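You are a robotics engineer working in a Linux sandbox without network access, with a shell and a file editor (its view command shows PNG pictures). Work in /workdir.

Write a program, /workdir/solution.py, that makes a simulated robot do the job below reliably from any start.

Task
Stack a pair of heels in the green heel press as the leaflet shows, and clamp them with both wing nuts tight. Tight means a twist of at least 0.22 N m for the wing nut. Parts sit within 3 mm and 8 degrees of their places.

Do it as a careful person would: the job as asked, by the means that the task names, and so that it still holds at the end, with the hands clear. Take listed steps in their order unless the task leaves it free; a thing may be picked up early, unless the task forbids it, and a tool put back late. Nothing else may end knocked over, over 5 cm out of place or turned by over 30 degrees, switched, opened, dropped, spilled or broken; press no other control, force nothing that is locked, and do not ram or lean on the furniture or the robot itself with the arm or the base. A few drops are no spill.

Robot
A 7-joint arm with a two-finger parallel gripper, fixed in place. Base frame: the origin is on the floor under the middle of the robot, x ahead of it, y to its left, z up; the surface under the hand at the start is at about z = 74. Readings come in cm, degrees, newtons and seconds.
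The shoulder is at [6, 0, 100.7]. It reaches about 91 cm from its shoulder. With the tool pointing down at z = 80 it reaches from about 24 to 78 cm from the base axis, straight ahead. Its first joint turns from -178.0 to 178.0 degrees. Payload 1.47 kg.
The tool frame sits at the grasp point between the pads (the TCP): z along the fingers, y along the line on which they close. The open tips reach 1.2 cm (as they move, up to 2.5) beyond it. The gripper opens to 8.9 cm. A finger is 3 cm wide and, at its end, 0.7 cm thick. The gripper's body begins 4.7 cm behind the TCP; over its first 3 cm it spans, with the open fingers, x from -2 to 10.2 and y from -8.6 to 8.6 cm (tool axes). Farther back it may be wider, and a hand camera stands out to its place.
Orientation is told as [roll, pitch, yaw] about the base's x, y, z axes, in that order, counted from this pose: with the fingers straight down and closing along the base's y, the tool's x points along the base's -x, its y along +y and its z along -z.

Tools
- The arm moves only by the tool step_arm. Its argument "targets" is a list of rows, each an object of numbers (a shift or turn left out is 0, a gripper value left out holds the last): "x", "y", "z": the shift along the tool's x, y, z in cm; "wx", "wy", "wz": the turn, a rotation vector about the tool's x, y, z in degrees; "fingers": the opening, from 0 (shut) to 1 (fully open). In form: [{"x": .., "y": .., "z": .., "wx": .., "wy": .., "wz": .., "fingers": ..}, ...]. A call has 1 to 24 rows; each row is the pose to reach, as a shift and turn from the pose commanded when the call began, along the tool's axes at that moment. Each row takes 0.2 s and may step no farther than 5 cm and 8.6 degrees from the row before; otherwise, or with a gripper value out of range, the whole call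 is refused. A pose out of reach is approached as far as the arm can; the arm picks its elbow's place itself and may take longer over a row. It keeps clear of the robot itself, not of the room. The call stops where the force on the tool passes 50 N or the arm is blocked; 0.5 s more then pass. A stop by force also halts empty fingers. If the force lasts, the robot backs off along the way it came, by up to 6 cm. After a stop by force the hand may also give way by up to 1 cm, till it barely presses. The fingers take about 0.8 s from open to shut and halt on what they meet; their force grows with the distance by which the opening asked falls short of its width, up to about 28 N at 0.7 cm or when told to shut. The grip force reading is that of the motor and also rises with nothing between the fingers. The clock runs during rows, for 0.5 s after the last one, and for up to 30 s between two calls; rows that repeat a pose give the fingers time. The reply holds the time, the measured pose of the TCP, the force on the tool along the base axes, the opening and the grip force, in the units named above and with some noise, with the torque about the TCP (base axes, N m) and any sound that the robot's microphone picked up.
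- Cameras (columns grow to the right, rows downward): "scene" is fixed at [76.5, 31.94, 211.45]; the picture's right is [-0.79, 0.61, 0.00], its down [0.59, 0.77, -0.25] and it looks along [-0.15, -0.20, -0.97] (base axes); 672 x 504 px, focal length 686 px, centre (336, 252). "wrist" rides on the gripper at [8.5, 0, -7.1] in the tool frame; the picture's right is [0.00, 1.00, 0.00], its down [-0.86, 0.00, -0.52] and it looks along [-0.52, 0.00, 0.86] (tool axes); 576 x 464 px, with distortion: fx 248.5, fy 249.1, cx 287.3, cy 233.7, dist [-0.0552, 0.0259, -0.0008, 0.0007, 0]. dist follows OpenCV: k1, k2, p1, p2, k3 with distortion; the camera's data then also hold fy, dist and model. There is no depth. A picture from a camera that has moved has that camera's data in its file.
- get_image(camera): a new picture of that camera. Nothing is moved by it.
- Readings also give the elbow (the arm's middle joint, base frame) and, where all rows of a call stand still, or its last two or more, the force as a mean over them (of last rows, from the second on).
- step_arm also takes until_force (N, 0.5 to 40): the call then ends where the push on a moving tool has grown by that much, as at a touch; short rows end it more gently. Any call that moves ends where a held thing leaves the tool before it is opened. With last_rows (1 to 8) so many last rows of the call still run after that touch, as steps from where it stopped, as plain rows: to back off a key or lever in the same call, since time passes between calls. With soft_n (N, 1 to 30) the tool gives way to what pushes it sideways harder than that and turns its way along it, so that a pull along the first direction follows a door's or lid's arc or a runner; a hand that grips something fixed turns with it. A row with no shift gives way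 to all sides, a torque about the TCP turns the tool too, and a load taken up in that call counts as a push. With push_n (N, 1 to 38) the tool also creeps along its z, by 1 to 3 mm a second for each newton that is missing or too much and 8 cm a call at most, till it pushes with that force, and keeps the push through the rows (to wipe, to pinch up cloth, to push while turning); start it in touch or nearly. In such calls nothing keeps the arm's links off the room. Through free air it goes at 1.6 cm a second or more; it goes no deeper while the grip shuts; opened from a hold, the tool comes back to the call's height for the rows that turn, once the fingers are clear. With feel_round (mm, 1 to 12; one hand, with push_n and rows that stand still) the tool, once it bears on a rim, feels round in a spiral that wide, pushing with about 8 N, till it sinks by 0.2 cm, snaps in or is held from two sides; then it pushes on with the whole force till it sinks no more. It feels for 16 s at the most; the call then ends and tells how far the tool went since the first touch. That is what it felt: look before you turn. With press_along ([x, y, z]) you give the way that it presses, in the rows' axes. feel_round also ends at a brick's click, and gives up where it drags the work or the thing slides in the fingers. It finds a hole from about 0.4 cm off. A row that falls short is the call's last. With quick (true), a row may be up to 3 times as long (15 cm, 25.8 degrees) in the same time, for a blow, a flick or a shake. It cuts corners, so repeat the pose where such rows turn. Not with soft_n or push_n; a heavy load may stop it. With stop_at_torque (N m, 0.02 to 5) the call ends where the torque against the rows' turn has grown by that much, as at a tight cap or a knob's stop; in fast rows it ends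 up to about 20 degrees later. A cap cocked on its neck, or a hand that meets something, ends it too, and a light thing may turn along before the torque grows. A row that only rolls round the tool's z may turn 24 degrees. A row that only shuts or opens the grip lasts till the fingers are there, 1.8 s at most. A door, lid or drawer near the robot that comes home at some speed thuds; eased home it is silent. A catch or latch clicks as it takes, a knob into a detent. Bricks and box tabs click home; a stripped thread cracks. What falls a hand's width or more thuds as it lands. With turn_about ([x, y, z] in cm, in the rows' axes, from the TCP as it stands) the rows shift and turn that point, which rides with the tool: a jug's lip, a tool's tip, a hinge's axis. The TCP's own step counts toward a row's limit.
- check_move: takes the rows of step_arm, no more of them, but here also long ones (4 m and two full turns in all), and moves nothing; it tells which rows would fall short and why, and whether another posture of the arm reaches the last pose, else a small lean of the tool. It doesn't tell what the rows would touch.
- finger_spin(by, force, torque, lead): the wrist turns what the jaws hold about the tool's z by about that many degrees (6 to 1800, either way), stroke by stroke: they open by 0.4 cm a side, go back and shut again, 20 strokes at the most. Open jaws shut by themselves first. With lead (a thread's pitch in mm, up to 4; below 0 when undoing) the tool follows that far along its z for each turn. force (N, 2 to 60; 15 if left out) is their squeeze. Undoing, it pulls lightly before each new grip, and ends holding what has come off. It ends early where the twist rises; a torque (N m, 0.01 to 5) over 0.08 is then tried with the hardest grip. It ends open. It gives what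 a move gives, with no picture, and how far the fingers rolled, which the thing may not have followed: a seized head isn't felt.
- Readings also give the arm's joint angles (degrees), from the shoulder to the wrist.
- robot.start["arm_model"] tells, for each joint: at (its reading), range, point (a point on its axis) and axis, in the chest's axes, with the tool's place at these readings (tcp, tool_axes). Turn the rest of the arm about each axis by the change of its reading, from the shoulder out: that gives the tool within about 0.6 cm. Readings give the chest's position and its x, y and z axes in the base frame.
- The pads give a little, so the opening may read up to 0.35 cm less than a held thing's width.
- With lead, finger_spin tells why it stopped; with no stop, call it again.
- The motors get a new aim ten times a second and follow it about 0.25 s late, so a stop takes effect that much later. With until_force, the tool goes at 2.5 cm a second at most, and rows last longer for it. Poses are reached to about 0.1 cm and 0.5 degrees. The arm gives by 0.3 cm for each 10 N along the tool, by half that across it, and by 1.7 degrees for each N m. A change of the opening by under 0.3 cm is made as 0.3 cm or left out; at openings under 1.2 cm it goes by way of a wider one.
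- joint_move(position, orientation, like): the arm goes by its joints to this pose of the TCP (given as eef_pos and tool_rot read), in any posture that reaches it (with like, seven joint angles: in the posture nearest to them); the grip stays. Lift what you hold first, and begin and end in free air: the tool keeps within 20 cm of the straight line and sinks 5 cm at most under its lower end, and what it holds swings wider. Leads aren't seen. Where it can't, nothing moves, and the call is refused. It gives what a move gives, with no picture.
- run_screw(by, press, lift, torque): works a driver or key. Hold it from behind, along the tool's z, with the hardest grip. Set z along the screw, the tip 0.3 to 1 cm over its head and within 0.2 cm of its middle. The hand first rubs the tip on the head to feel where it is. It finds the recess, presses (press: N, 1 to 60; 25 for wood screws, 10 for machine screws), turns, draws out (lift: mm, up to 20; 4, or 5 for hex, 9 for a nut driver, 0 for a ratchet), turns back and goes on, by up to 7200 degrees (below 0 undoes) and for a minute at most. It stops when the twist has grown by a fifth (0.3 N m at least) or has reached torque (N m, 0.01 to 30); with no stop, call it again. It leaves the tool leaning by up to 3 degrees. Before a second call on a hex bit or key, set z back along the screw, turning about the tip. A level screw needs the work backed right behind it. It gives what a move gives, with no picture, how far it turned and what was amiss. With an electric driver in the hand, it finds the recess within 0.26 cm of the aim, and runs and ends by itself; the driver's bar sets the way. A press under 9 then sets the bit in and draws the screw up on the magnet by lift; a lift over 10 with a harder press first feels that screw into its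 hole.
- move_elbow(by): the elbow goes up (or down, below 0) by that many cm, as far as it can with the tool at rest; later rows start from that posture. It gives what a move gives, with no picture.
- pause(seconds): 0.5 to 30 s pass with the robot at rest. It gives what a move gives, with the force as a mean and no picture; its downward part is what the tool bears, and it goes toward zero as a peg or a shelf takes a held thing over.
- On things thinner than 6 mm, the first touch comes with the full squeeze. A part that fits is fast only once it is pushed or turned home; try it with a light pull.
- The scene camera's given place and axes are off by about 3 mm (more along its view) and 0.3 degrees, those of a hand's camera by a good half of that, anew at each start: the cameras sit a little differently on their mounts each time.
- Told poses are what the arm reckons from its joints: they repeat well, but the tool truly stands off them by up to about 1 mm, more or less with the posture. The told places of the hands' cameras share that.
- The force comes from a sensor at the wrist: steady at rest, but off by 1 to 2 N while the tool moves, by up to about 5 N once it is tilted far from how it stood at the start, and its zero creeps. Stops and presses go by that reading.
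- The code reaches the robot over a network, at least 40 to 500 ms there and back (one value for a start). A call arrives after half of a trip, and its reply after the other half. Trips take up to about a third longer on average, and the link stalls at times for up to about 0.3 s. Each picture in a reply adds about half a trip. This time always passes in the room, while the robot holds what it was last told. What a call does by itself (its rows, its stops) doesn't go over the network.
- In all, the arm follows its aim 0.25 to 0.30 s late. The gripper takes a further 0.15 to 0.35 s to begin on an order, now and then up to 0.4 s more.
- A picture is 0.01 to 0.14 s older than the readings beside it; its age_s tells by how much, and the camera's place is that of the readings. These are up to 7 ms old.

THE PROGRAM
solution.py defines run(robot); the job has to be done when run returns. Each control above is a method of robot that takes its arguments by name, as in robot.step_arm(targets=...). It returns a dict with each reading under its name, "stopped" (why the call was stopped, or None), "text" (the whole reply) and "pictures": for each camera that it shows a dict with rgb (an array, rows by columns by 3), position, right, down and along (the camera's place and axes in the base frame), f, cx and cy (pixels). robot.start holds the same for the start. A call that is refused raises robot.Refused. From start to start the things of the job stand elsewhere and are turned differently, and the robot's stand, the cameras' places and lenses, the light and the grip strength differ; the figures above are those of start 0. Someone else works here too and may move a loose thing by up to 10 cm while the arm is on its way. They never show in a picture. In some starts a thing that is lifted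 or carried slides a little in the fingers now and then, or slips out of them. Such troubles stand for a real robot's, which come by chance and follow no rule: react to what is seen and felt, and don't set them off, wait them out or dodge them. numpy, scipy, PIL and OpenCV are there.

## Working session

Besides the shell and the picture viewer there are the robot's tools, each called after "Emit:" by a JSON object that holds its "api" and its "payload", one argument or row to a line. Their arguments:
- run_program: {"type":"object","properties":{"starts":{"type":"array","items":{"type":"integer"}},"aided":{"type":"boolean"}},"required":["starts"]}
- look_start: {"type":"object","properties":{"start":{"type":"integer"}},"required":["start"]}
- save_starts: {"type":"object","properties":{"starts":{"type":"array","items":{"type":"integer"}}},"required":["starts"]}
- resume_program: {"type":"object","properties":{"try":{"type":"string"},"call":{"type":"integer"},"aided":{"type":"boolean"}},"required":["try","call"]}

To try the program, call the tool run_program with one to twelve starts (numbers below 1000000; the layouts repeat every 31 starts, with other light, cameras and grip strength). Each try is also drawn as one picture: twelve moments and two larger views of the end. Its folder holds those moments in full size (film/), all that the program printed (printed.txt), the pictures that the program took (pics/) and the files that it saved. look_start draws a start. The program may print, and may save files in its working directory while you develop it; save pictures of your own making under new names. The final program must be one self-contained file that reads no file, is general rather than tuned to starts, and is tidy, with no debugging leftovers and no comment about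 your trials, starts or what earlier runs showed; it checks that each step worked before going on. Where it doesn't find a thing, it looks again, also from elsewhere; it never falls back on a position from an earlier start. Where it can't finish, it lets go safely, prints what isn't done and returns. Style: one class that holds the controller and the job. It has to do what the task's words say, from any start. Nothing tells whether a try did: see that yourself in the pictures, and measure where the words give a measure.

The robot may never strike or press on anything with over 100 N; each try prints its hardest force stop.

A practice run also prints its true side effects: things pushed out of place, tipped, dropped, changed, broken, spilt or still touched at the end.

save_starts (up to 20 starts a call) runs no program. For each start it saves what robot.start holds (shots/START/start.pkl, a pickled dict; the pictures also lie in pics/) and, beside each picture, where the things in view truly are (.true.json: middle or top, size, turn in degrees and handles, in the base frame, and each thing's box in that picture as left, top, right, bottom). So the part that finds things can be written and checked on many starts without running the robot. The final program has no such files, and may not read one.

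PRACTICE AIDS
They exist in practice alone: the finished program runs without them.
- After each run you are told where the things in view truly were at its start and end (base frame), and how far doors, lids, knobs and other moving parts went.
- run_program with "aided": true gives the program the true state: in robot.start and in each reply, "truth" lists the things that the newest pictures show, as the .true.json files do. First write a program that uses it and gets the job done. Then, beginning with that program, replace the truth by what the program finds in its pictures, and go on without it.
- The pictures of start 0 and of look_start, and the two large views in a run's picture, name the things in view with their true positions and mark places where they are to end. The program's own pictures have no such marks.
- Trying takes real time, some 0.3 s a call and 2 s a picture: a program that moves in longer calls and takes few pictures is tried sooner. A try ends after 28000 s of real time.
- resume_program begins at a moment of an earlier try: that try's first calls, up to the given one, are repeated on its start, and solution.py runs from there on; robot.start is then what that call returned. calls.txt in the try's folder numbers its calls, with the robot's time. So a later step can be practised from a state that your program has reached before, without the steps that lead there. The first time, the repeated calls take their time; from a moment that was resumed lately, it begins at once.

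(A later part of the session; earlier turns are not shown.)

```bash
cd /workdir && ls && cat mk.sh && wc -l src/*.py
```

```text
base.py
cam.py
dbg
dv.py
ed.py
lib.py
mk.sh
mont.py
pics
runs
shots
solution.py
src
start0
t1.py
t10.py
t11.py
t12.py
t2.py
t3.py
t4.py
t5.py
t6.py
t7.py
t8.py
t9.py
v
#!/bin/bash
# usage: mk.sh [extra files]  -> solution.py
cd /workdir; cat src/[a-z]_*.py "$@" > solution.py; cat src/[a-z]_*.py > lib.py
  260 src/a_geometry.py
  117 src/b_models.py
  255 src/c_vision.py
  290 src/d_finding.py
  134 src/e_grasps.py
  676 src/f_job.py
 1732 total
```

```bash
cd /workdir && cat src/a_geometry.py src/b_models.py
```

```text
"""Stack a pair of heels in the green heel press and clamp them with both wing nuts.

Lengths are in cm and angles in degrees. A pose is a 4 x 4 matrix in the base frame.
The press frame lies on the bench midway between the studs: x runs from stud to stud
and y points to the round backs of the heels.
"""
from itertools import islice, product
from types import SimpleNamespace

import cv2
import numpy as np
from scipy.spatial import ConvexHull
from scipy.spatial.transform import Rotation

# ------------------------------------------------------------------------------ poses

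X, Y, Z = 0, 1, 2
UP = np.array([0.0, 0.0, 1.0])


def rotations(axis, radians):
    """Rotation matrices about one coordinate axis, for any array of angles."""
    i, j = (axis + 1) % 3, (axis + 2) % 3
    matrix = np.zeros(np.shape(radians) + (3, 3))
    matrix[..., axis, axis] = 1
    matrix[..., i, i] = matrix[..., j, j] = np.cos(radians)
    matrix[..., j, i] = np.sin(radians)
    matrix[..., i, j] = -matrix[..., j, i]
    return matrix


def frame(axes, origin=(0, 0, 0)):
    pose = np.eye(4)
    pose[:3, :3], pose[:3, 3] = axes, origin
    return pose


def shift(x=0.0, y=0.0, z=0.0):
    return frame(np.eye(3), (x, y, z))


def turn(axis, degrees):
    return frame(rotations(axis, np.radians(degrees)))


def twist(values):
    """The pose given by a shift and a rotation vector."""
    return frame(Rotation.from_rotvec(values[3:], degrees=True).as_matrix(), values[:3])


def untwist(pose):
    return np.r_[pose[:3, 3], Rotation.from_matrix(pose[:3, :3]).as_rotvec(degrees=True)]


def inverse(pose):
    return frame(pose[:3, :3].T, -pose[:3, :3].T @ pose[:3, 3])


def carry(pose, points):
    return np.asarray(points, float) @ pose[:3, :3].T + pose[:3, 3]


def raised(pose, height):
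    return shift(z=height) @ pose


def heading(pose):
    return np.degrees(np.arctan2(pose[1, 0], pose[0, 0]))


def tilt(pose):
    return np.degrees(np.arccos(np.clip(pose[2, 2], -1, 1)))


def apart(first, second):
    """Horizontal distance between two poses."""
    return np.linalg.norm(first[:2, 3] - second[:2, 3])


def alike(first, second):
    """Whether two poses are nearly the same."""
    difference = untwist(inverse(first) @ second)
    return np.linalg.norm(difference[:3]) < 2.5 and np.linalg.norm(difference[3:]) < 14


def unit(vectors):
    return vectors / (np.linalg.norm(vectors, axis=-1, keepdims=True) + 1e-12)


def box(xs, ys, zs):
    return np.array(list(product(xs, ys, zs)), float)


def arc(centre, radius, first, last, count):
    angles = np.radians(np.linspace(first, last, count))
    return np.asarray(centre) + radius * np.c_[np.cos(angles), np.sin(angles)]


def circle(centre, radius, count=12):
    return arc(centre, radius, 0, 360, count + 1)[:-1]


def level(outline, height):
    return np.c_[outline, np.full(len(outline), height)]


def prism(outline, bottom, top):
    return np.r_[level(outline, bottom), level(outline, top)]


def rectangle(half_x, half_y):
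    return np.array([[half_x, -half_y], [half_x, half_y], [-half_x, half_y], [-half_x, -half_y]])


# -------------------------------------------------------------------------------- arm

BENCH_Z = 74.0
SHOULDER = np.array([6.0, 0.0, 100.7])
UPPER_ARM = np.array([5.25, 0.0, 29.3])
FOREARM = np.array([-7.75, 0.0, 34.25])
HAND = np.array([-7.6, 0.0, 24.68])
FLANGE_TO_TOOL = np.diag([-1.0, -1.0, 1.0])
TOOL_DOWN = turn(Y, 180)
JOINT_RANGE = np.array([[-168, 168], [-70, 112], [-80, 80], [34, 164],
                        [-95, 95], [-60, 170], [-168, 168]])
FULL_OPENING = 8.89
PAD_HALF = 1.55
CAMERA_AT = np.array([8.5, 0.0, -7.1])
CAMERA_LOOK = np.array([-0.518, 0.0, 0.855])


def hand(yaw, lean=0.0):
    """Tool axes with the camera towards `yaw` and the fingers leaning out that way."""
    return turn(Z, yaw) @ turn(Y, -lean) @ turn(X, 180)


def forward(joints):
    """Tool pose, elbow and wrist point for the given joint angles."""
    q = np.radians(joints)
    upper = rotations(Z, q[0]) @ rotations(Y, q[1]) @ rotations(Z, q[2])
    fore = upper @ rotations(Y, q[3])
    last = fore @ rotations(Z, q[4]) @ rotations(Y, q[5])
    elbow = SHOULDER + upper @ UPPER_ARM
    wrist = elbow + fore @ FOREARM
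    return frame(last @ rotations(Z, q[6]) @ FLANGE_TO_TOOL, wrist + last @ HAND), elbow, wrist


def postures(tool):
    """Joint angles that reach a tool pose, one or more for each angle of the last joint."""
    q7 = np.radians(np.arange(-168, 169, 3.0))
    last = tool[:3, :3] @ FLANGE_TO_TOOL @ rotations(Z, -q7)
    wrist = tool[:3, 3] - last @ HAND - SHOULDER
    upper, fore = np.linalg.norm(UPPER_ARM), np.linalg.norm(FOREARM)
    bend = ((wrist ** 2).sum(1) - upper ** 2 - fore ** 2) / (2 * upper * fore)
    q4 = (np.arccos(np.clip(bend, -1, 1)) + np.arctan2(UPPER_ARM[0], UPPER_ARM[2])
          - np.arctan2(FOREARM[0], FOREARM[2]))
    in_fore = FOREARM + np.einsum("nji,j->ni", rotations(Y, q4), UPPER_ARM)
    in_hand = np.einsum("nji,nj->ni", last, wrist)
    sine = -in_hand[:, 1] / np.minimum(in_fore[:, 0], -1e-6)
    solvable = (abs(bend) < 1) & (abs(sine) < 1)
    found = []
    for q5 in (np.arcsin(np.clip(sine, -1, 1)), np.pi - np.arcsin(np.clip(sine, -1, 1))):
        q6 = (np.arctan2(in_fore[:, 0] * np.cos(q5), in_fore[:, 2])
              - np.arctan2(in_hand[:, 0], in_hand[:, 2]))
        arm = last @ rotations(Y, -q6) @ rotations(Z, -q5) @ rotations(Y, -q4)
        for side in (1, -1):
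            q1 = np.arctan2(side * arm[:, 1, 2], side * arm[:, 0, 2])
            q2 = side * np.arccos(np.clip(arm[:, 2, 2], -1, 1))
            q3 = np.arctan2(side * arm[:, 2, 1], -side * arm[:, 2, 0])
            found.append(np.degrees(np.c_[q1, q2, q3, q4, q5, q6, q7])[solvable])
    joints = (np.concatenate(found) + 180) % 360 - 180
    return joints[((joints >= JOINT_RANGE[:, 0]) & (joints <= JOINT_RANGE[:, 1])).all(1)]


def strain(joints):
    """How awkward postures are: elbow swung aside, arm stretched or a joint near its end."""
    q = np.asarray(joints).T
    return (abs(q[2]) + 0.3 * abs(q[4]) + 2 * np.maximum(0, abs(q[6]) - 150)
            + 3 * np.maximum(0, 50 - q[3]) + 2 * np.maximum(0, q[3] - 152))


def posture(tool, near=None):
    """The easiest posture for a tool pose, or the one closest to `near`; None if out of reach."""
    joints = postures(tool)
    if not len(joints):
        return None
    cost = strain(joints)
    if near is not None:
        cost = 0.2 * cost + abs(joints - near).sum(1)
    return joints[cost.argmin()]


def tip_reach(opening):
    """How far the fingertips stand beyond the TCP: they swing forward as they close."""
    return np.sqrt(5.5 ** 2 - (opening / 2 - 0.9) ** 2) - 2.934


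def finger_pieces(opening):
    """Convex pieces of both fingers and their links, in the tool frame."""
    tip, pad = tip_reach(opening), opening / 2
    pieces = [
        box((-PAD_HALF, PAD_HALF), (pad, pad + 0.72), (tip - 3.9, tip)),
        box((-1.1, 1.1), (pad + 0.3, pad + 1.42), (tip - 4.5, tip - 1.25)),
        np.r_[box((-1.2, 1.2), (pad + 0.3, pad + 1.5), (tip - 3.3,)),
              box((-1.2, 1.2), (pad + 1.0, pad + 3.7), (tip - 5.6, tip - 7.0))],
        np.r_[box((-1.9, 1.9), (pad + 0.35, pad + 1.85), (tip - 3.9, tip - 4.9)),
              box((-1.9, 1.9), (1.2, 3.2), (-7.6,))],
        np.r_[box((-1.2, 1.2), (pad + 2.0, pad + 4.1), (tip - 6.2,)),
              box((-1.2, 1.2), (3.0, 5.8), (-8.6,))],
    ]
    return pieces + [piece * (1, -1, 1) for piece in pieces]


def finger_probes(opening):
    """Points on the fingers that stand for them when clearance is checked."""
    tip, pad = tip_reach(opening), opening / 2
    across = np.linspace(-PAD_HALF, PAD_HALF, 7)
    points = np.r_[box(across, (pad, pad + 0.72), (tip, tip - 0.7, tip - 1.5, tip - 2.5)),
                   box((-1.1, 0, 1.1), (pad + 1.42,), (tip - 1.25, tip - 2.2, tip - 3.3)),
                   box((-1.9, -0.6, 0.6, 1.9), (pad + 0.4, pad + 1.1, pad + 1.85), (tip - 4,)),
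                   box((-1.2, -0.4, 0.4, 1.2), (pad + 2.6,), (tip - 4.6,)),
                   box((-1.2, -0.4, 0.4, 1.2), (pad + 3.3, pad + 4.0), (tip - 5.6, tip - 7))]
    return np.r_[points, points * (1, -1, 1)]


PALM_BALLS = np.r_[
    np.c_[box((-1, 1), np.arange(-3.3, 3.4, 1.1), (-5.7,)), np.full(14, 1.1)],
    np.c_[box((-1.5, 0, 1.5), np.arange(-4.5, 4.6, 1.5), (-7.6,)), np.full(21, 1.4)],
    np.c_[box((-1, 1), (-3, 0, 3), (-9.6, -12.5)), np.full(12, 3.0)],
    np.c_[box((7.4, 9.2), (-1.2, 1.2), (-7.2, -9.2)), np.full(8, 1.5)],
    [[6.5, 0, -12, 2.0], [0, 0, -16, 5.2], [0, 0, -20, 5.5], [0, 0, -25, 5.5]],
]


def arm_balls(joints):
    """Balls (centre and radius) that cover the palm, the camera, the wrist and the forearm."""
    tool, elbow, wrist = forward(joints)
    links = np.linspace(wrist, elbow, 6)
    return np.r_[np.c_[carry(tool, PALM_BALLS[:, :3]), PALM_BALLS[:, 3]],
                 np.c_[links, (6, 7, 8, 8, 8, 8)]]


def solid(points):
    """Face planes of the convex body that reaches from the points down through the bench."""
    planes = ConvexHull(np.r_[points, level(points[:, :2], BENCH_Z - 40)]).equations
    planes = planes[planes[:, 2] > -0.5]
    return planes[np.unique(planes.round(3), axis=0, return_index=True)[1]]


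def bundle(solids):
    """Solids packed for `gaps`."""
    return np.concatenate(solids), np.cumsum([0] + [len(s) for s in solids[:-1]])


def gaps(points, bundled):
    """Distance from each point to the nearest solid; negative inside one."""
    planes, starts = bundled
    return np.maximum.reduceat(points @ planes[:, :3].T + planes[:, 3], starts, axis=1).min(1)


# ------------------------------------------------------------------------------ parts

LAYERS = ("dark lift", "pale lift", "oxblood lift", "tan lift", "rubber top piece")
CAUL, BAR, NUT = "wooden caul", "pressure bar", "wing nut"
PRESS, RACK, LEAFLET = "heel press", "bar rest", "leaflet"
WANTED = {**dict.fromkeys(LAYERS, 2), CAUL: 1, BAR: 1, NUT: 2}

LAYER_THICKNESS = 0.8
BREAST_Y = -2.3
PLATE_TOP, PIN_TOP, STUD_TOP = 1.6, 5.6, 8.7
HEEL_X, HEEL_Y, STUD_X = 4.0, -0.12, 10.5
RACK_TOP, RACK_AHEAD = 1.2, 3.3
HUB_RADIUS, HUB_HEIGHT, WING_SPAN, THREAD_PITCH = 0.8, 1.25, 4.4, 0.125
WING = np.array([[0.75, 0.25], [1.2, 0.35], [2.2, 1.25], [2.15, 2.05], [1.92, 2.3],
                 [1.5, 2.3], [1.2, 2.12], [0.7, 1.35]])

STEP, HOLE, LINE = 0, 1, 2


def trace(corners, spacing, style=STEP, facing=UP):
    """Samples along a closed polygon: point, tangent, the way it must be seen from, style.

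    With facing None a sample is seen from outside the polygon, which runs anticlockwise.
    """
    sides = np.roll(corners, -1, 0) - corners
    ends = np.cumsum(np.linalg.norm(sides, axis=1))
    count = max(int(ends[-1] / spacing), 8)
    along = (np.arange(count) + 0.5) * ends[-1] / count
    side = np.searchsorted(ends, along)
    tangents = unit(sides)[side]
    points = corners[side] + sides[side] - tangents * (ends[side] - along)[:, None]
    faces = np.cross(tangents, UP) if facing is None else np.tile(facing, (count, 1))
    return np.c_[points, tangents, faces, np.full(count, style)]


def slab(outline, thickness, holes, hole_radius, spacing, colour):
    """A flat part with holes. Its frame lies in its underside, midway between the holes."""
    top = trace(level(outline, thickness), spacing)
    rims = [trace(level(circle(at, hole_radius, 48), thickness), 0.13, HOLE) for at in holes]
    edges = np.concatenate([top, trace(level(outline, 0), 2 * spacing, facing=None)] + rims)
    return SimpleNamespace(outline=outline, thickness=thickness, holes=np.array(holes), top=top,
                           hole_radius=hole_radius, edges=edges, colour=np.array(colour),
                           pieces=[prism(outline, 0, thickness)])


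def heel_outline(width, length, breast=BREAST_Y):
    radius = width / 2
    return np.r_[[[-0.945 * radius, breast], [0.945 * radius, breast]],
                 arc((0, breast + length - radius), radius, 0, 180, 19)]


def heel_layer(width, length, colour):
    model = slab(heel_outline(width, length), LAYER_THICKNESS, [(0, -1.1), (0, 1.1)],
                 0.22, 0.3, colour)
    model.width, model.length = width, length
    return model


def clamp_bar(width, thickness, colour):
    model = slab(rectangle(12, width / 2), thickness, [(-STUD_X, 0), (STUD_X, 0)],
                 0.46, 0.5, colour)
    model.width = width
    return model


def wing_nut():
    """Its frame lies in the foot of the hub: z along the bore, x along the wings."""
    wing = prism(WING, -0.17, 0.17)[:, [0, 2, 1]]
    hub, bore = circle((0, 0), HUB_RADIUS, 24), circle((0, 0), 0.4, 48)
    rims = [trace(level(bore, HUB_HEIGHT), 0.15, HOLE), trace(level(bore, 0), 0.15, HOLE, -UP),
            trace(level(hub, 0), 0.25, facing=-UP)]
    return SimpleNamespace(pieces=[prism(hub, 0, HUB_HEIGHT), wing, wing * (-1, 1, 1)],
                           edges=np.concatenate(rims))


def heel_press():
    plate = np.concatenate([arc((x, y), 1.2, first, first + 90, 4) for x, y, first in (
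        (11.7, 3.8, 0), (-11.7, 3.8, 90), (-11.7, -3.35, 180), (11.7, -3.35, 270))])
    lines = [trace(level(heel_outline(6.12, 6.12, -2.58) + (x, 0), PLATE_TOP + 0.04), 0.3, LINE)
             for x in (-HEEL_X, HEEL_X)]
    screws = [trace(level(circle(at, 0.38, 48), PLATE_TOP + 0.06), 0.2)
              for at in product((-11.51, 11.51), (-3.32, 3.7))]
    studs = [prism(circle((x, 0), 0.42, 8), 0, STUD_TOP) for x in (-STUD_X, STUD_X)]
    pins = [box((x - 0.2, x + 0.2), (-1.45, 1.2), (0, PIN_TOP)) for x in (-HEEL_X, HEEL_X)]
    return SimpleNamespace(edges=np.concatenate(lines + screws),
                           pieces=[prism(plate, 0, PLATE_TOP)] + studs + pins)


def bar_rest():
    rails = [rectangle(0.6, 4.8) + (x, 0) for x in (-7, 7)]
    return SimpleNamespace(
        edges=np.concatenate([trace(level(rail, RACK_TOP), 0.4) for rail in rails]),
        pieces=[prism(rail, 0, RACK_TOP) for rail in rails] + [prism(rectangle(7, 0.9), 0, 0.4)])


def leaflet():
    """A card on a stand. Its frame lies under the middle of the lower edge; it leans along y."""
    face = np.array([[-21, 0, 0.7], [21, 0, 0.7], [21, 15.0, 26.7], [-21, 15.0, 26.7]])
    return SimpleNamespace(edges=trace(face, 1.5, facing=np.array([0, -0.866, 0.5])),
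                           pieces=[np.r_[face, box((-21, 21), (0, 19.3), (0,))]])


MODELS = {
    "dark lift": heel_layer(5.8, 5.8, (-0.54, 0.14, -0.11)),
    "pale lift": heel_layer(5.4, 5.5, (0.37, -0.03, -0.04)),
    "oxblood lift": heel_layer(5.0, 5.2, (-0.44, 0.56, -0.21)),
    "tan lift": heel_layer(4.6, 4.9, (-0.06, 0.27, 0.30)),
    "rubber top piece": heel_layer(4.3, 4.7, (-0.9, -0.18, -0.29)),
    CAUL: clamp_bar(3.6, 1.2, (0.4, 0.06, 0.05)),
    BAR: clamp_bar(2.0, 0.8, (0.4, -0.14, -0.24)),
    NUT: wing_nut(),
    PRESS: heel_press(),
    RACK: bar_rest(),
    LEAFLET: leaflet(),
}
```

```bash
cd /workdir && cat src/e_grasps.py
```

```text
# ----------------------------------------------------------------------------- grasps

HOVER = 7.0
TIP_GAP = 0.08
OUT_LEAN, BACK_LEAN, SELF_RIGHTING = 63, 32, 28
SEARCH_OFFSETS = np.r_[[[0, 0]], circle((0, 0), 0.16, 6), circle((0, 0), 0.3, 9)]


def body_points(kind):
    """Points spread over a part, which stand for it when clearance is checked."""
    model = MODELS[kind]
    if kind == NUT:
        return np.concatenate([piece[::2] for piece in model.pieces])
    return np.r_[model.top[::2, :3], model.top[::2, :3] * (1, 1, 0)]


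def solids_of(kind, pose):
    return [solid(carry(pose, piece)) for piece in MODELS[kind].pieces]


def pinch(base, yaw, lean, roll, span, low, cost, final=False):
    """A grasp round the origin of `base`, with the lowest point of the pads `low` above it.

    `span` is the part's width between the pads at their first touch.
    A `final` grasp is one that is good enough to mount the part with.
    """
    tip = tip_reach(span)
    tool = hand(yaw, lean) @ turn(X, roll) @ shift(PAD_HALF * np.clip(lean / 36, -1, 1), 0, -tip)
    pads = box((-PAD_HALF, PAD_HALF), (-span / 2 - 0.72, span / 2 + 0.72), (tip,))
    tool = base @ raised(tool, low - carry(tool, pads)[:, 2].min())
    return SimpleNamespace(tool=tool, span=span, final=final,
                           cost=cost + 0.25 * abs(lean) + 0.5 * abs(roll))


def layer_grasps(kind, pose):
    """Across a heel layer from breast to back, from side to side or from a corner."""
    model = MODELS[kind]
    rim = model.top[:, :2]
    back_centre = np.array([0, BREAST_Y + model.length - model.width / 2])
    ways = [((0, 0), 90, 0), ((0, 0.2), 0, 3)]
    for corner in model.outline[:2]:
        towards = back_centre - corner
        ways.append((back_centre, np.degrees(np.arctan2(towards[1], towards[0])), 8))
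    grasps = []
    for (through, way, cost), skew in product(ways, (0, -10, 10, -20, 20)):
        if abs(skew) > 10 and cost < 8:
            continue
        base = shift(*through) @ turn(Z, way + skew)
        local = carry(inverse(base), level(rim, 0))
        touched = local[abs(local[:, 1]) < PAD_HALF + 0.3, 0]
        base = pose @ base @ shift((touched.max() + touched.min()) / 2)
        for yaw, lean in product((-90, 90), (0, 12, 25, 36, 48) if abs(skew) <= 10 else (0,)):
            grasps.append(pinch(base, yaw, lean, 0, np.ptp(touched), TIP_GAP,
                                cost + 0.6 * abs(skew), way == 90 and lean <= 12))
    return grasps


def bar_grasps(kind, pose):
    """Across the caul or the bar, best a little off its middle, so that one hole stays in view."""
    model = MODELS[kind]
    return [pinch(pose @ turn(Z, yaw) @ shift(along), 0, lean, roll, model.width,
                  model.thickness - 0.72 - 0.02 * abs(roll), 2.5 * abs(along - 2), abs(along) < 5)
            for yaw, along, lean, roll in product((0, 180), (2, 4, 0, -2, -4, 6, -6),
                                                  (0, 12, 25, 36), (0, -7, 7, -14, 14))]


def is_rolled(pose):
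    """Whether a nut lies with one wing up and the other on the bench."""
    return abs(pose[2, 0]) > 0.15


def nut_grasps(pose):
    """By the hub if it stands; if it lies, by the wing tips, so that it can be stood up."""
    if tilt(pose) < 45:
        return [pinch(pose, yaw + skew, lean, 0, WING_SPAN if yaw % 180 else 2 * HUB_RADIUS,
                      TIP_GAP if yaw % 180 or lean else 0.3, 0.6 * abs(skew) + yaw % 180 / 20,
                      not (yaw % 180 or lean or skew))
                for yaw, skew, lean in product((0, 90, 180, 270), (0, -12, 12), (0, 15, 30, 45))]
    under = under_nut(pose)
    grasps = [pinch(under, yaw + skew, lean, 0, 2.3 + 0.04 * abs(skew), TIP_GAP,
                    15 + 0.6 * abs(skew))
              for yaw, skew, lean in product((0, 180), (0, -12, 12), (0, 15, 30, 45))]
    if not is_rolled(pose):
        ways = [(90, lean, 0.45) for lean in (OUT_LEAN, 55, 45, 32, 15, 0)]
        ways += [(-90, -10, -0.2), (-90, 0, -0.15)] + [(-90, lean, 0.45) for lean in (15, 30, 45)]
        for yaw, lean, back in ways:
            left = max(tilt(pose) - (lean + BACK_LEAN if yaw > 0 else OUT_LEAN - lean), 0)
            grasps.append(pinch(under @ shift(y=-back), yaw, lean, 0, WING_SPAN, TIP_GAP,
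                                0.8 * min(left, 30) - 0.25 * abs(lean), left < SELF_RIGHTING))
    return grasps


def ways_to_rest(kind):
    """How a part may be set down on a place: its pose when let go, its pose at rest, a cost."""
    ways = [(UPRIGHT, UPRIGHT, 0)]
    if kind == NUT:
        for side, rock in product((-1, 1), (8, 16, 22, SELF_RIGHTING)):
            rim = shift(y=-side * HUB_RADIUS)
            ways.append((rim @ turn(X, side * rock) @ inverse(rim), UPRIGHT, 3 * rock))
        ways += [(rest @ turn(Z, half), rest, 500)
                 for rest, half in product((ON_ITS_SIDE, WINGS_DOWN), (0, 180))]
    return [(turn(Z, yaw) @ release, turn(Z, yaw) @ rest, cost)
            for yaw in range(0, 360, 15) for release, rest, cost in ways]


def grasps_for(kind, pose):
    if kind == NUT:
        return nut_grasps(pose)
    return layer_grasps(kind, pose) if kind in LAYERS else bar_grasps(kind, pose)


def finger_gap(tool, opening, obstacles):
    return gaps(carry(tool, finger_probes(opening)), obstacles).min()


def arm_gap(joints, obstacles):
    balls = arm_balls(joints)
    return (np.minimum(gaps(balls[:, :3], obstacles), balls[:, 2] - BENCH_Z) - balls[:, 3]).min()


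def working_posture(tool, obstacles, hover=HOVER):
    """A posture for a tool pose that is clear of everything and can be come down to, or None."""
    above = posture(raised(tool, hover))
    joints = None if above is None else posture(tool, above)
    if joints is None or abs(joints - above)[1::2].max() > 30 or strain(joints) > 90:
        return None
    return joints if min(arm_gap(joints, obstacles), arm_gap(above, obstacles)) > 0.3 else None


def entry_height(kind, seat, press):
    """How far above its seat a part meets the tips of its pins or studs."""
    return press[2, 3] + (PIN_TOP if kind in LAYERS else STUD_TOP) - seat[2, 3]
```

```bash
cd /workdir && sed -n 1,345p src/f_job.py
```

```text
# -------------------------------------------------------------------------------- job

MAP_CELL, MAP_HALF = 0.5, 100
SURVEY_PLACES = ((17, 8), (17, -15), (-17, -15), (-17, 8))
FARTHER_PLACES = ((0, 9), (0, -14), (-27, 20), (27, 20), (28, -5), (-32, -3), (0, -30),
                  (-26, -28), (24, -28))


class Mishap(Exception):
    """A step that did not work."""


class HeelPressJob:
    def __init__(self, robot):
        self.robot = robot
        self.mount, self.chance = np.eye(4), np.random.default_rng(0)
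        self.press = self.rack = self.held = None
        self.leaflets, self.loose, self.stacked = [], [], []
        self.bad_grasps, self.trail = [], []
        self.bare = np.zeros((int(2 * MAP_HALF / MAP_CELL) + 1,) * 2, np.int8)
        self.clutter = self.bare < 0
        self.note(robot.start)

    # ---- controller

    def note(self, reply):
        """Take over the readings of a reply; tell why its call was stopped, if it was."""
        axes = Rotation.from_euler("xyz", reply["tool_rot"], degrees=True).as_matrix()
        self.tool = frame(axes, reply["eef_pos"]) @ TOOL_DOWN
        self.joints = np.array(reply["joint angles"], float)
        self.opening = reply["grip_width"]
        self.force = np.array(reply["wrist_force"], float)
        self.torque = np.array(reply["wrist_torque"], float)
        if self.held is not None and self.opening < self.held.width * 0.6 - 0.2:
            kind, self.held = self.held.kind, None
            raise Mishap(f"the {kind} slipped out of the fingers")
        return reply["stopped"]

    def run_rows(self, steps, opening=None, **options):
        """Go through shifts and turns, given in the tool's own axes, in one call."""
        rows = [dict(zip(("x", "y", "z", "wx", "wy", "wz"), map(float, step))) for step in steps]
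        if opening is not None:
            for row in rows:
                row["fingers"] = float(np.clip(opening / FULL_OPENING, 0, 1))
        try:
            return self.note(self.robot.step_arm(targets=rows, **options))
        except self.robot.Refused as refusal:
            raise Mishap(f"a move was refused ({refusal})") from None

    def glide(self, goal, step=2.0, **options):
        """Move straight to a tool pose; tell why it stopped short, if it did."""
        while True:
            way = untwist(inverse(self.tool) @ goal)
            count = int(max(np.linalg.norm(way[:3]) / step, np.linalg.norm(way[3:]) / 7)) + 1
            shares = np.minimum(np.arange(1, min(count + 1, 24) + 1) / count, 1)
            stopped = self.run_rows(shares[:, None] * way, **options)
            if stopped or count <= 24:
                return stopped

    def lower(self, height, step, force):
        """Bring the tool straight down to a height; tell whether it met something first."""
        return bool(self.glide(raised(self.tool, height - self.tool[2, 3]), step,
                               until_force=force))

    def rise(self, height):
        self.glide(raised(self.tool, height), 1.5)

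    def set_fingers(self, opening):
        self.run_rows(np.zeros((1, 6)), opening)

    def move_joints(self, joints):
        """Go straight to a posture by the joints; tell whether the robot agreed to it."""
        path = np.array([forward(q)[0][:3, 3] for q in np.linspace(self.joints, joints, 9)])
        swing = np.linalg.norm(path - np.linspace(path[0], path[-1], 9), axis=1).max()
        if swing > 14 or path[:, 2].min() < min(path[0, 2], path[-1, 2]) - 3:
            return self.move_joints((self.joints + joints) / 2) and self.move_joints(joints)
        goal = forward(joints)[0]
        angles = Rotation.from_matrix((goal @ TOOL_DOWN)[:3, :3]).as_euler("xyz", degrees=True)
        try:
            reply = self.robot.joint_move(position=goal[:3, 3].tolist(),
                                          orientation=angles.tolist(), like=joints.tolist())
        except self.robot.Refused:
            return False
        if self.note(reply):
            raise Mishap("the arm was stopped on its way")
        return True

    def obstacles(self, without=()):
        """All that is known to stand on the bench, and the robot's own column."""
        solids = [solid(prism(circle(SHOULDER[:2], 8.0), BENCH_Z, SHOULDER[2] + 8))]
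        if self.press is None:
            return bundle([solid(prism(rectangle(200, 200), BENCH_Z, BENCH_Z + 28))])
        solids += solids_of(PRESS, self.press)
        if self.rack is not None:
            solids += solids_of(RACK, self.rack)
        for card in self.leaflets:
            solids += solids_of(LEAFLET, card)
            solids.append(solid(carry(card, box((-150, 150), (20, 90), (0, 100)))))
        for part in self.loose + self.stacked:
            if not any(part is other for other in without):
                solids += solids_of(part.kind, part.pose)
        return bundle(solids)

    def clearance(self, joints, obstacles):
        """The least gap round the arm, the fingers and what they hold, in a posture."""
        points = finger_probes(self.opening)
        if self.held is not None:
            points = np.r_[points, carry(self.held.grip, body_points(self.held.kind))]
        points = carry(forward(joints)[0], points)
        return min(gaps(points, obstacles).min(), points[:, 2].min() - BENCH_Z,
                   arm_gap(joints, obstacles) + 0.5)

    def route(self, goal, detour):
        """Postures that lead to a goal posture clear of everything, or None."""
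        obstacles = self.obstacles()
        ends = [self.clearance(joints, obstacles) for joints in (self.joints, goal)]

        def clear(first, last, margin):
            count = int(abs(last - first).max() / 2.5) + 3
            return all(self.clearance(joints, obstacles) > margin
                       for joints in np.linspace(first, last, count)[1:-1])

        def ways_up(joints, margin):
            tool = forward(joints)[0]
            inward = unit((SHOULDER - tool[:3, 3]) * (1, 1, 0))
            ways = [(0, [])]
            for height, pull in product((4, 8, 14, 22, 30), (0, 0.4)):
                via = posture(shift(*(height * (UP + pull * inward))) @ tool, joints)
                if (via is not None and abs(via - joints).max() < 70 and ways[-1][0] < height
                        and clear(joints, via, min(margin - 0.3, 1.5))):
                    ways.append((height, [via]))
            return ways

        if not detour and min(ends) > 1 and clear(self.joints, goal, min(min(ends) - 0.1, 2.0)):
            return [goal]
        outs, backs = ways_up(self.joints, ends[0]), ways_up(goal, ends[1])
        for (_, out), (_, back) in sorted(product(outs, backs), key=lambda p: p[0][0] + p[1][0]):
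            if not detour and clear(([self.joints] + out)[-1], (back + [goal])[0], 1.8):
                return out + back + [goal]
        for spread in np.linspace(5, 45, 150):
            out, back = (ways[self.chance.integers(len(ways))][1] for ways in (outs, backs))
            first, last = ([self.joints] + out)[-1], (back + [goal])[0]
            via = (first + (last - first) * self.chance.random(7)
                   + self.chance.normal(0, spread, 7) * (1, 0.6, 0.3, 0.6, 0.3, 0.3, 0))
            via = via.clip(*JOINT_RANGE.T)
            if (self.clearance(via, obstacles) > 5
                    and clear(first, via, 1.8) and clear(via, last, 1.8)):
                return out + [via] + back + [goal]
        return None

    def travel(self, goal):
        """Go to a posture by a clear route; tell whether that could be done.

        Where there is none, the arm first goes back along the way it last came.
        """
        refused = False
        for _ in range(0 if goal is None else 7):
            route = self.route(goal, refused)
            if route is not None:
                self.trail = [self.joints] + route[:-1]
                if all(self.move_joints(joints) for joints in route):
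                    return True
                refused, self.trail = True, []
            elif not (self.trail and self.can_retrace() and self.move_joints(self.trail.pop())):
                break
        return False

    def can_retrace(self):
        obstacles = self.obstacles()
        return all(self.clearance(joints, obstacles) > 0.5
                   for joints in np.linspace(self.joints, self.trail[-1], 30)[5:])

    # ---- looking

    def picture(self):
        reply = self.robot.get_image(camera="wrist")
        return make_view(reply["pictures"]["wrist"], self.mount, self.tool, self.opening)

    def scene_picture(self):
        return make_view(self.robot.get_image(camera="scene")["pictures"]["scene"])

    def aim_camera(self, target, distance, yaws=range(0, 360, 30), leans=(31, 15, 45, 0)):
        """Bring the wrist camera to look at a point; tell whether that could be done."""
        obstacles, options = self.obstacles(), []
        for yaw, lean in product(yaws, leans):
            tool = hand(yaw, lean)
            tool[:3, 3] = target - carry(tool, CAMERA_AT + distance * CAMERA_LOOK)
            joints = posture(tool)
            if joints is not None and self.clearance(joints, obstacles) > 2.5:
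                options.append((strain(joints) + 0.3 * abs(joints - self.joints).max()
                                + 3 * abs(lean - leans[0]), joints))
        options.sort(key=lambda option: option[0])
        return any(self.travel(joints) for _, joints in options[:5])

    def find_press(self):
        """Find the press and the leaflets; then calibrate the wrist camera on the press."""
        views = [make_view(self.robot.start["pictures"]["scene"]),
                 make_view(self.robot.start["pictures"]["wrist"], None, self.tool, self.opening)]
        elsewhere = [(45, 0), (35, -35), (35, 35), (0, -45), (0, 45)]
        while self.press is None:
            for guess in [pose for view in views for _, pose in spot_press(view)][:4]:
                if self.aim_camera(guess[:3, 3], 46):
                    views = [self.scene_picture(), self.picture()]
                    self.press = confirm_press(views[1], guess)
                if self.press is not None:
                    break
            else:
                if not elsewhere:
                    raise Mishap("the heel press was not found")
                self.aim_camera(np.r_[elsewhere.pop(0), BENCH_Z], 50)
                views = [self.scene_picture(), self.picture()]
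        self.leaflets = spot_leaflets(views, self.press)
        plate, close = carry(self.press, (0, 0, PLATE_TOP)), []
        for yaw in heading(self.press) + np.array([0, 90, 180, 270]):
            if self.aim_camera(plate, 20, (yaw - 20, yaw, yaw + 20), (15, 0, 31)):
                close.append(self.picture())
        self.press = fit(views[1:] + close, PRESS, self.press, (0.5, 0.5, 0.15, 0, 0, 1),
                         reaches=(7, 5, 4, 3, 2.5, 2, 2),
                         mount_spread=(0.2, 0.2, 0.25, 0.2, 0.2, 0.2))
        self.mount = inverse(views[1].told) @ views[1].eye
        for view in views[1:] + close:
            self.observe(view)

    def observe(self, view=None):
        """Bring what is known of the loose parts up to date with a wrist picture."""
        view = view or self.picture()
        centre = on_level(view, view.centre, BENCH_Z)
        half = min(view.eye[2, 3] - BENCH_Z + 6, 34)
        covered = [(LEAFLET, card) for card in self.leaflets] + [(PRESS, self.press)]
        covered += [(part.kind, part.pose) for part in self.stacked]
        if self.held is not None:
            covered.append((self.held.kind, self.tool @ self.held.grip))
        for kind, pose in covered:
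            hide_thing(view, kind, pose)
        rest = copy(view)
        for kind, bottoms in ((CAUL, (0, RACK_TOP)), (BAR, (RACK_TOP, 0))):
            if self.needed(kind):
                self.merge(view, [kind], spot_bars(view, kind, centre, half,
                                                   BENCH_Z + np.array(bottoms)))
        for part in self.parts(CAUL) + self.parts(BAR):
            hide_thing(rest, part.kind, part.pose)
        kinds = [kind for kind in LAYERS if self.needed(kind)]
        if kinds:
            self.merge(rest, kinds, spot_layers(rest, centre, half, BENCH_Z))
        self.merge(rest, [NUT], spot_nuts(rest, centre, half, BENCH_Z))
        self.find_rack(rest)
        self.map_bench(copy(rest), centre, half)

    def parts(self, kind):
        return [part for part in self.loose if part.kind == kind]

    def needed(self, kind):
        """How many parts of a kind should still be lying about."""
        taken = self.stacked + [self.held] * (self.held is not None)
        return WANTED[kind] - sum(part.kind == kind for part in taken)

    def merge(self, view, kinds, found):
        """Update the loose parts of some kinds with their sightings in one picture."""
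        for kind in kinds:
            fresh = [part for part in found if part.kind == kind]
            for old in self.parts(kind):
                agree, seen = support(view, kind, old.pose)
                new = next((part for part in fresh if apart(part.pose, old.pose) < 2), None)
                if new is not None:
                    fresh = [part for part in fresh if part is not new]
                    vars(old).update(vars(better_of(old, new)))
                elif seen > 0.7 and agree < 0.3 and not lingers(view, old):
                    self.forget(old)
            for new in fresh:
                known = self.parts(kind)
                if len(known) >= self.needed(kind) > 0:
                    old = min(known, key=lambda part: apart(part.pose, new.pose))
                    if new.trust < min(old.trust, 0.7):
                        continue
                    self.forget(old)
                self.loose.append(new)

    def forget(self, part):
        self.loose = [other for other in self.loose if other is not part]

    def find_rack(self, view):
        """Follow the rest that the bar lies on."""
        guesses = [] if self.rack is None else [self.rack]
        for bar in self.parts(BAR):
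            under = shift(*bar.pose[:2, 3], BENCH_Z) @ turn(Z, heading(bar.pose))
            guesses += sorted((under @ shift(y=side * RACK_AHEAD) for side in (-1, 1)),
                              key=lambda pose: apart(pose, self.press))
        if self.rack is None and guesses:
            self.rack = guesses[0]
        rated = []
        for guess in guesses:
            pose = fit([view], RACK, guess, (0.3, 0.3, 0, 0, 0, 1.5))
            agree, seen = support(view, RACK, pose)
            if agree > 0.55 and seen > 0.3:
                rated.append((agree * seen, pose))
        if rated:
            self.rack = max(rated, key=lambda entry: entry[0])[1]

    def map_bench(self, view, centre, half):
        """Mark where a picture shows bare bench (1) and where something unknown (-1)."""
        for part in self.loose:
            hide_thing(view, part.kind, part.pose, 0.5)
        if self.rack is not None:
            hide_thing(view, RACK, self.rack, 0.5)
        middle = np.round(centre[:2] / MAP_CELL) * MAP_CELL
        tones, seen, points = plan_view(view, np.r_[middle, BENCH_Z], half, MAP_CELL)
        bare = looks_bare(tones, seen)
        seen &= (abs(points[..., :2]) < MAP_HALF).all(2)
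        self.bare[self.map_cells(points[seen])] = np.where(bare[seen], 1, -1)
        bench = cv2.morphologyEx((self.bare > 0).astype(np.uint8), cv2.MORPH_OPEN, np.ones((7, 7)))
        if bench.any():
            cv2.fillConvexPoly(bench, cv2.convexHull(cv2.findNonZero(bench)), 1)
        self.clutter = (cv2.erode(bench, np.ones((3, 3))) > 0) & (self.bare < 0)

    @staticmethod
    def map_cells(points):
        cells = np.round((points[..., :2].clip(-MAP_HALF, MAP_HALF) + MAP_HALF) / MAP_CELL)
        return cells[..., 1].astype(int), cells[..., 0].astype(int)

    def look_at(self, point, distance=30):
        if self.aim_camera(point, distance):
            self.observe()

    def survey(self):
        for place in SURVEY_PLACES:
            self.look_at(carry(self.press, (*place, 0)), 32)

    def search(self, kind):
        """Look from more places, and under the caul, until all parts of a kind are known."""
        def done():
            return len(self.parts(kind)) >= self.needed(kind)

        for caul in [] if done() else self.parts(CAUL):
            if caul.pose[2, 3] > BENCH_Z + 0.2:
                self.move_away(caul)
        for place in FARTHER_PLACES + SURVEY_PLACES:
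            if not done():
                self.look_at(carry(self.press, (*place, 0)), 26)

    # ---- picking up and setting down

    def seats(self, kind):
        """The poses in which the next part of a kind may end."""
        taken = [part.pose for part in self.stacked if part.kind == kind]
        height = PLATE_TOP + LAYER_THICKNESS * (LAYERS.index(kind) if kind in LAYERS else 5)
```

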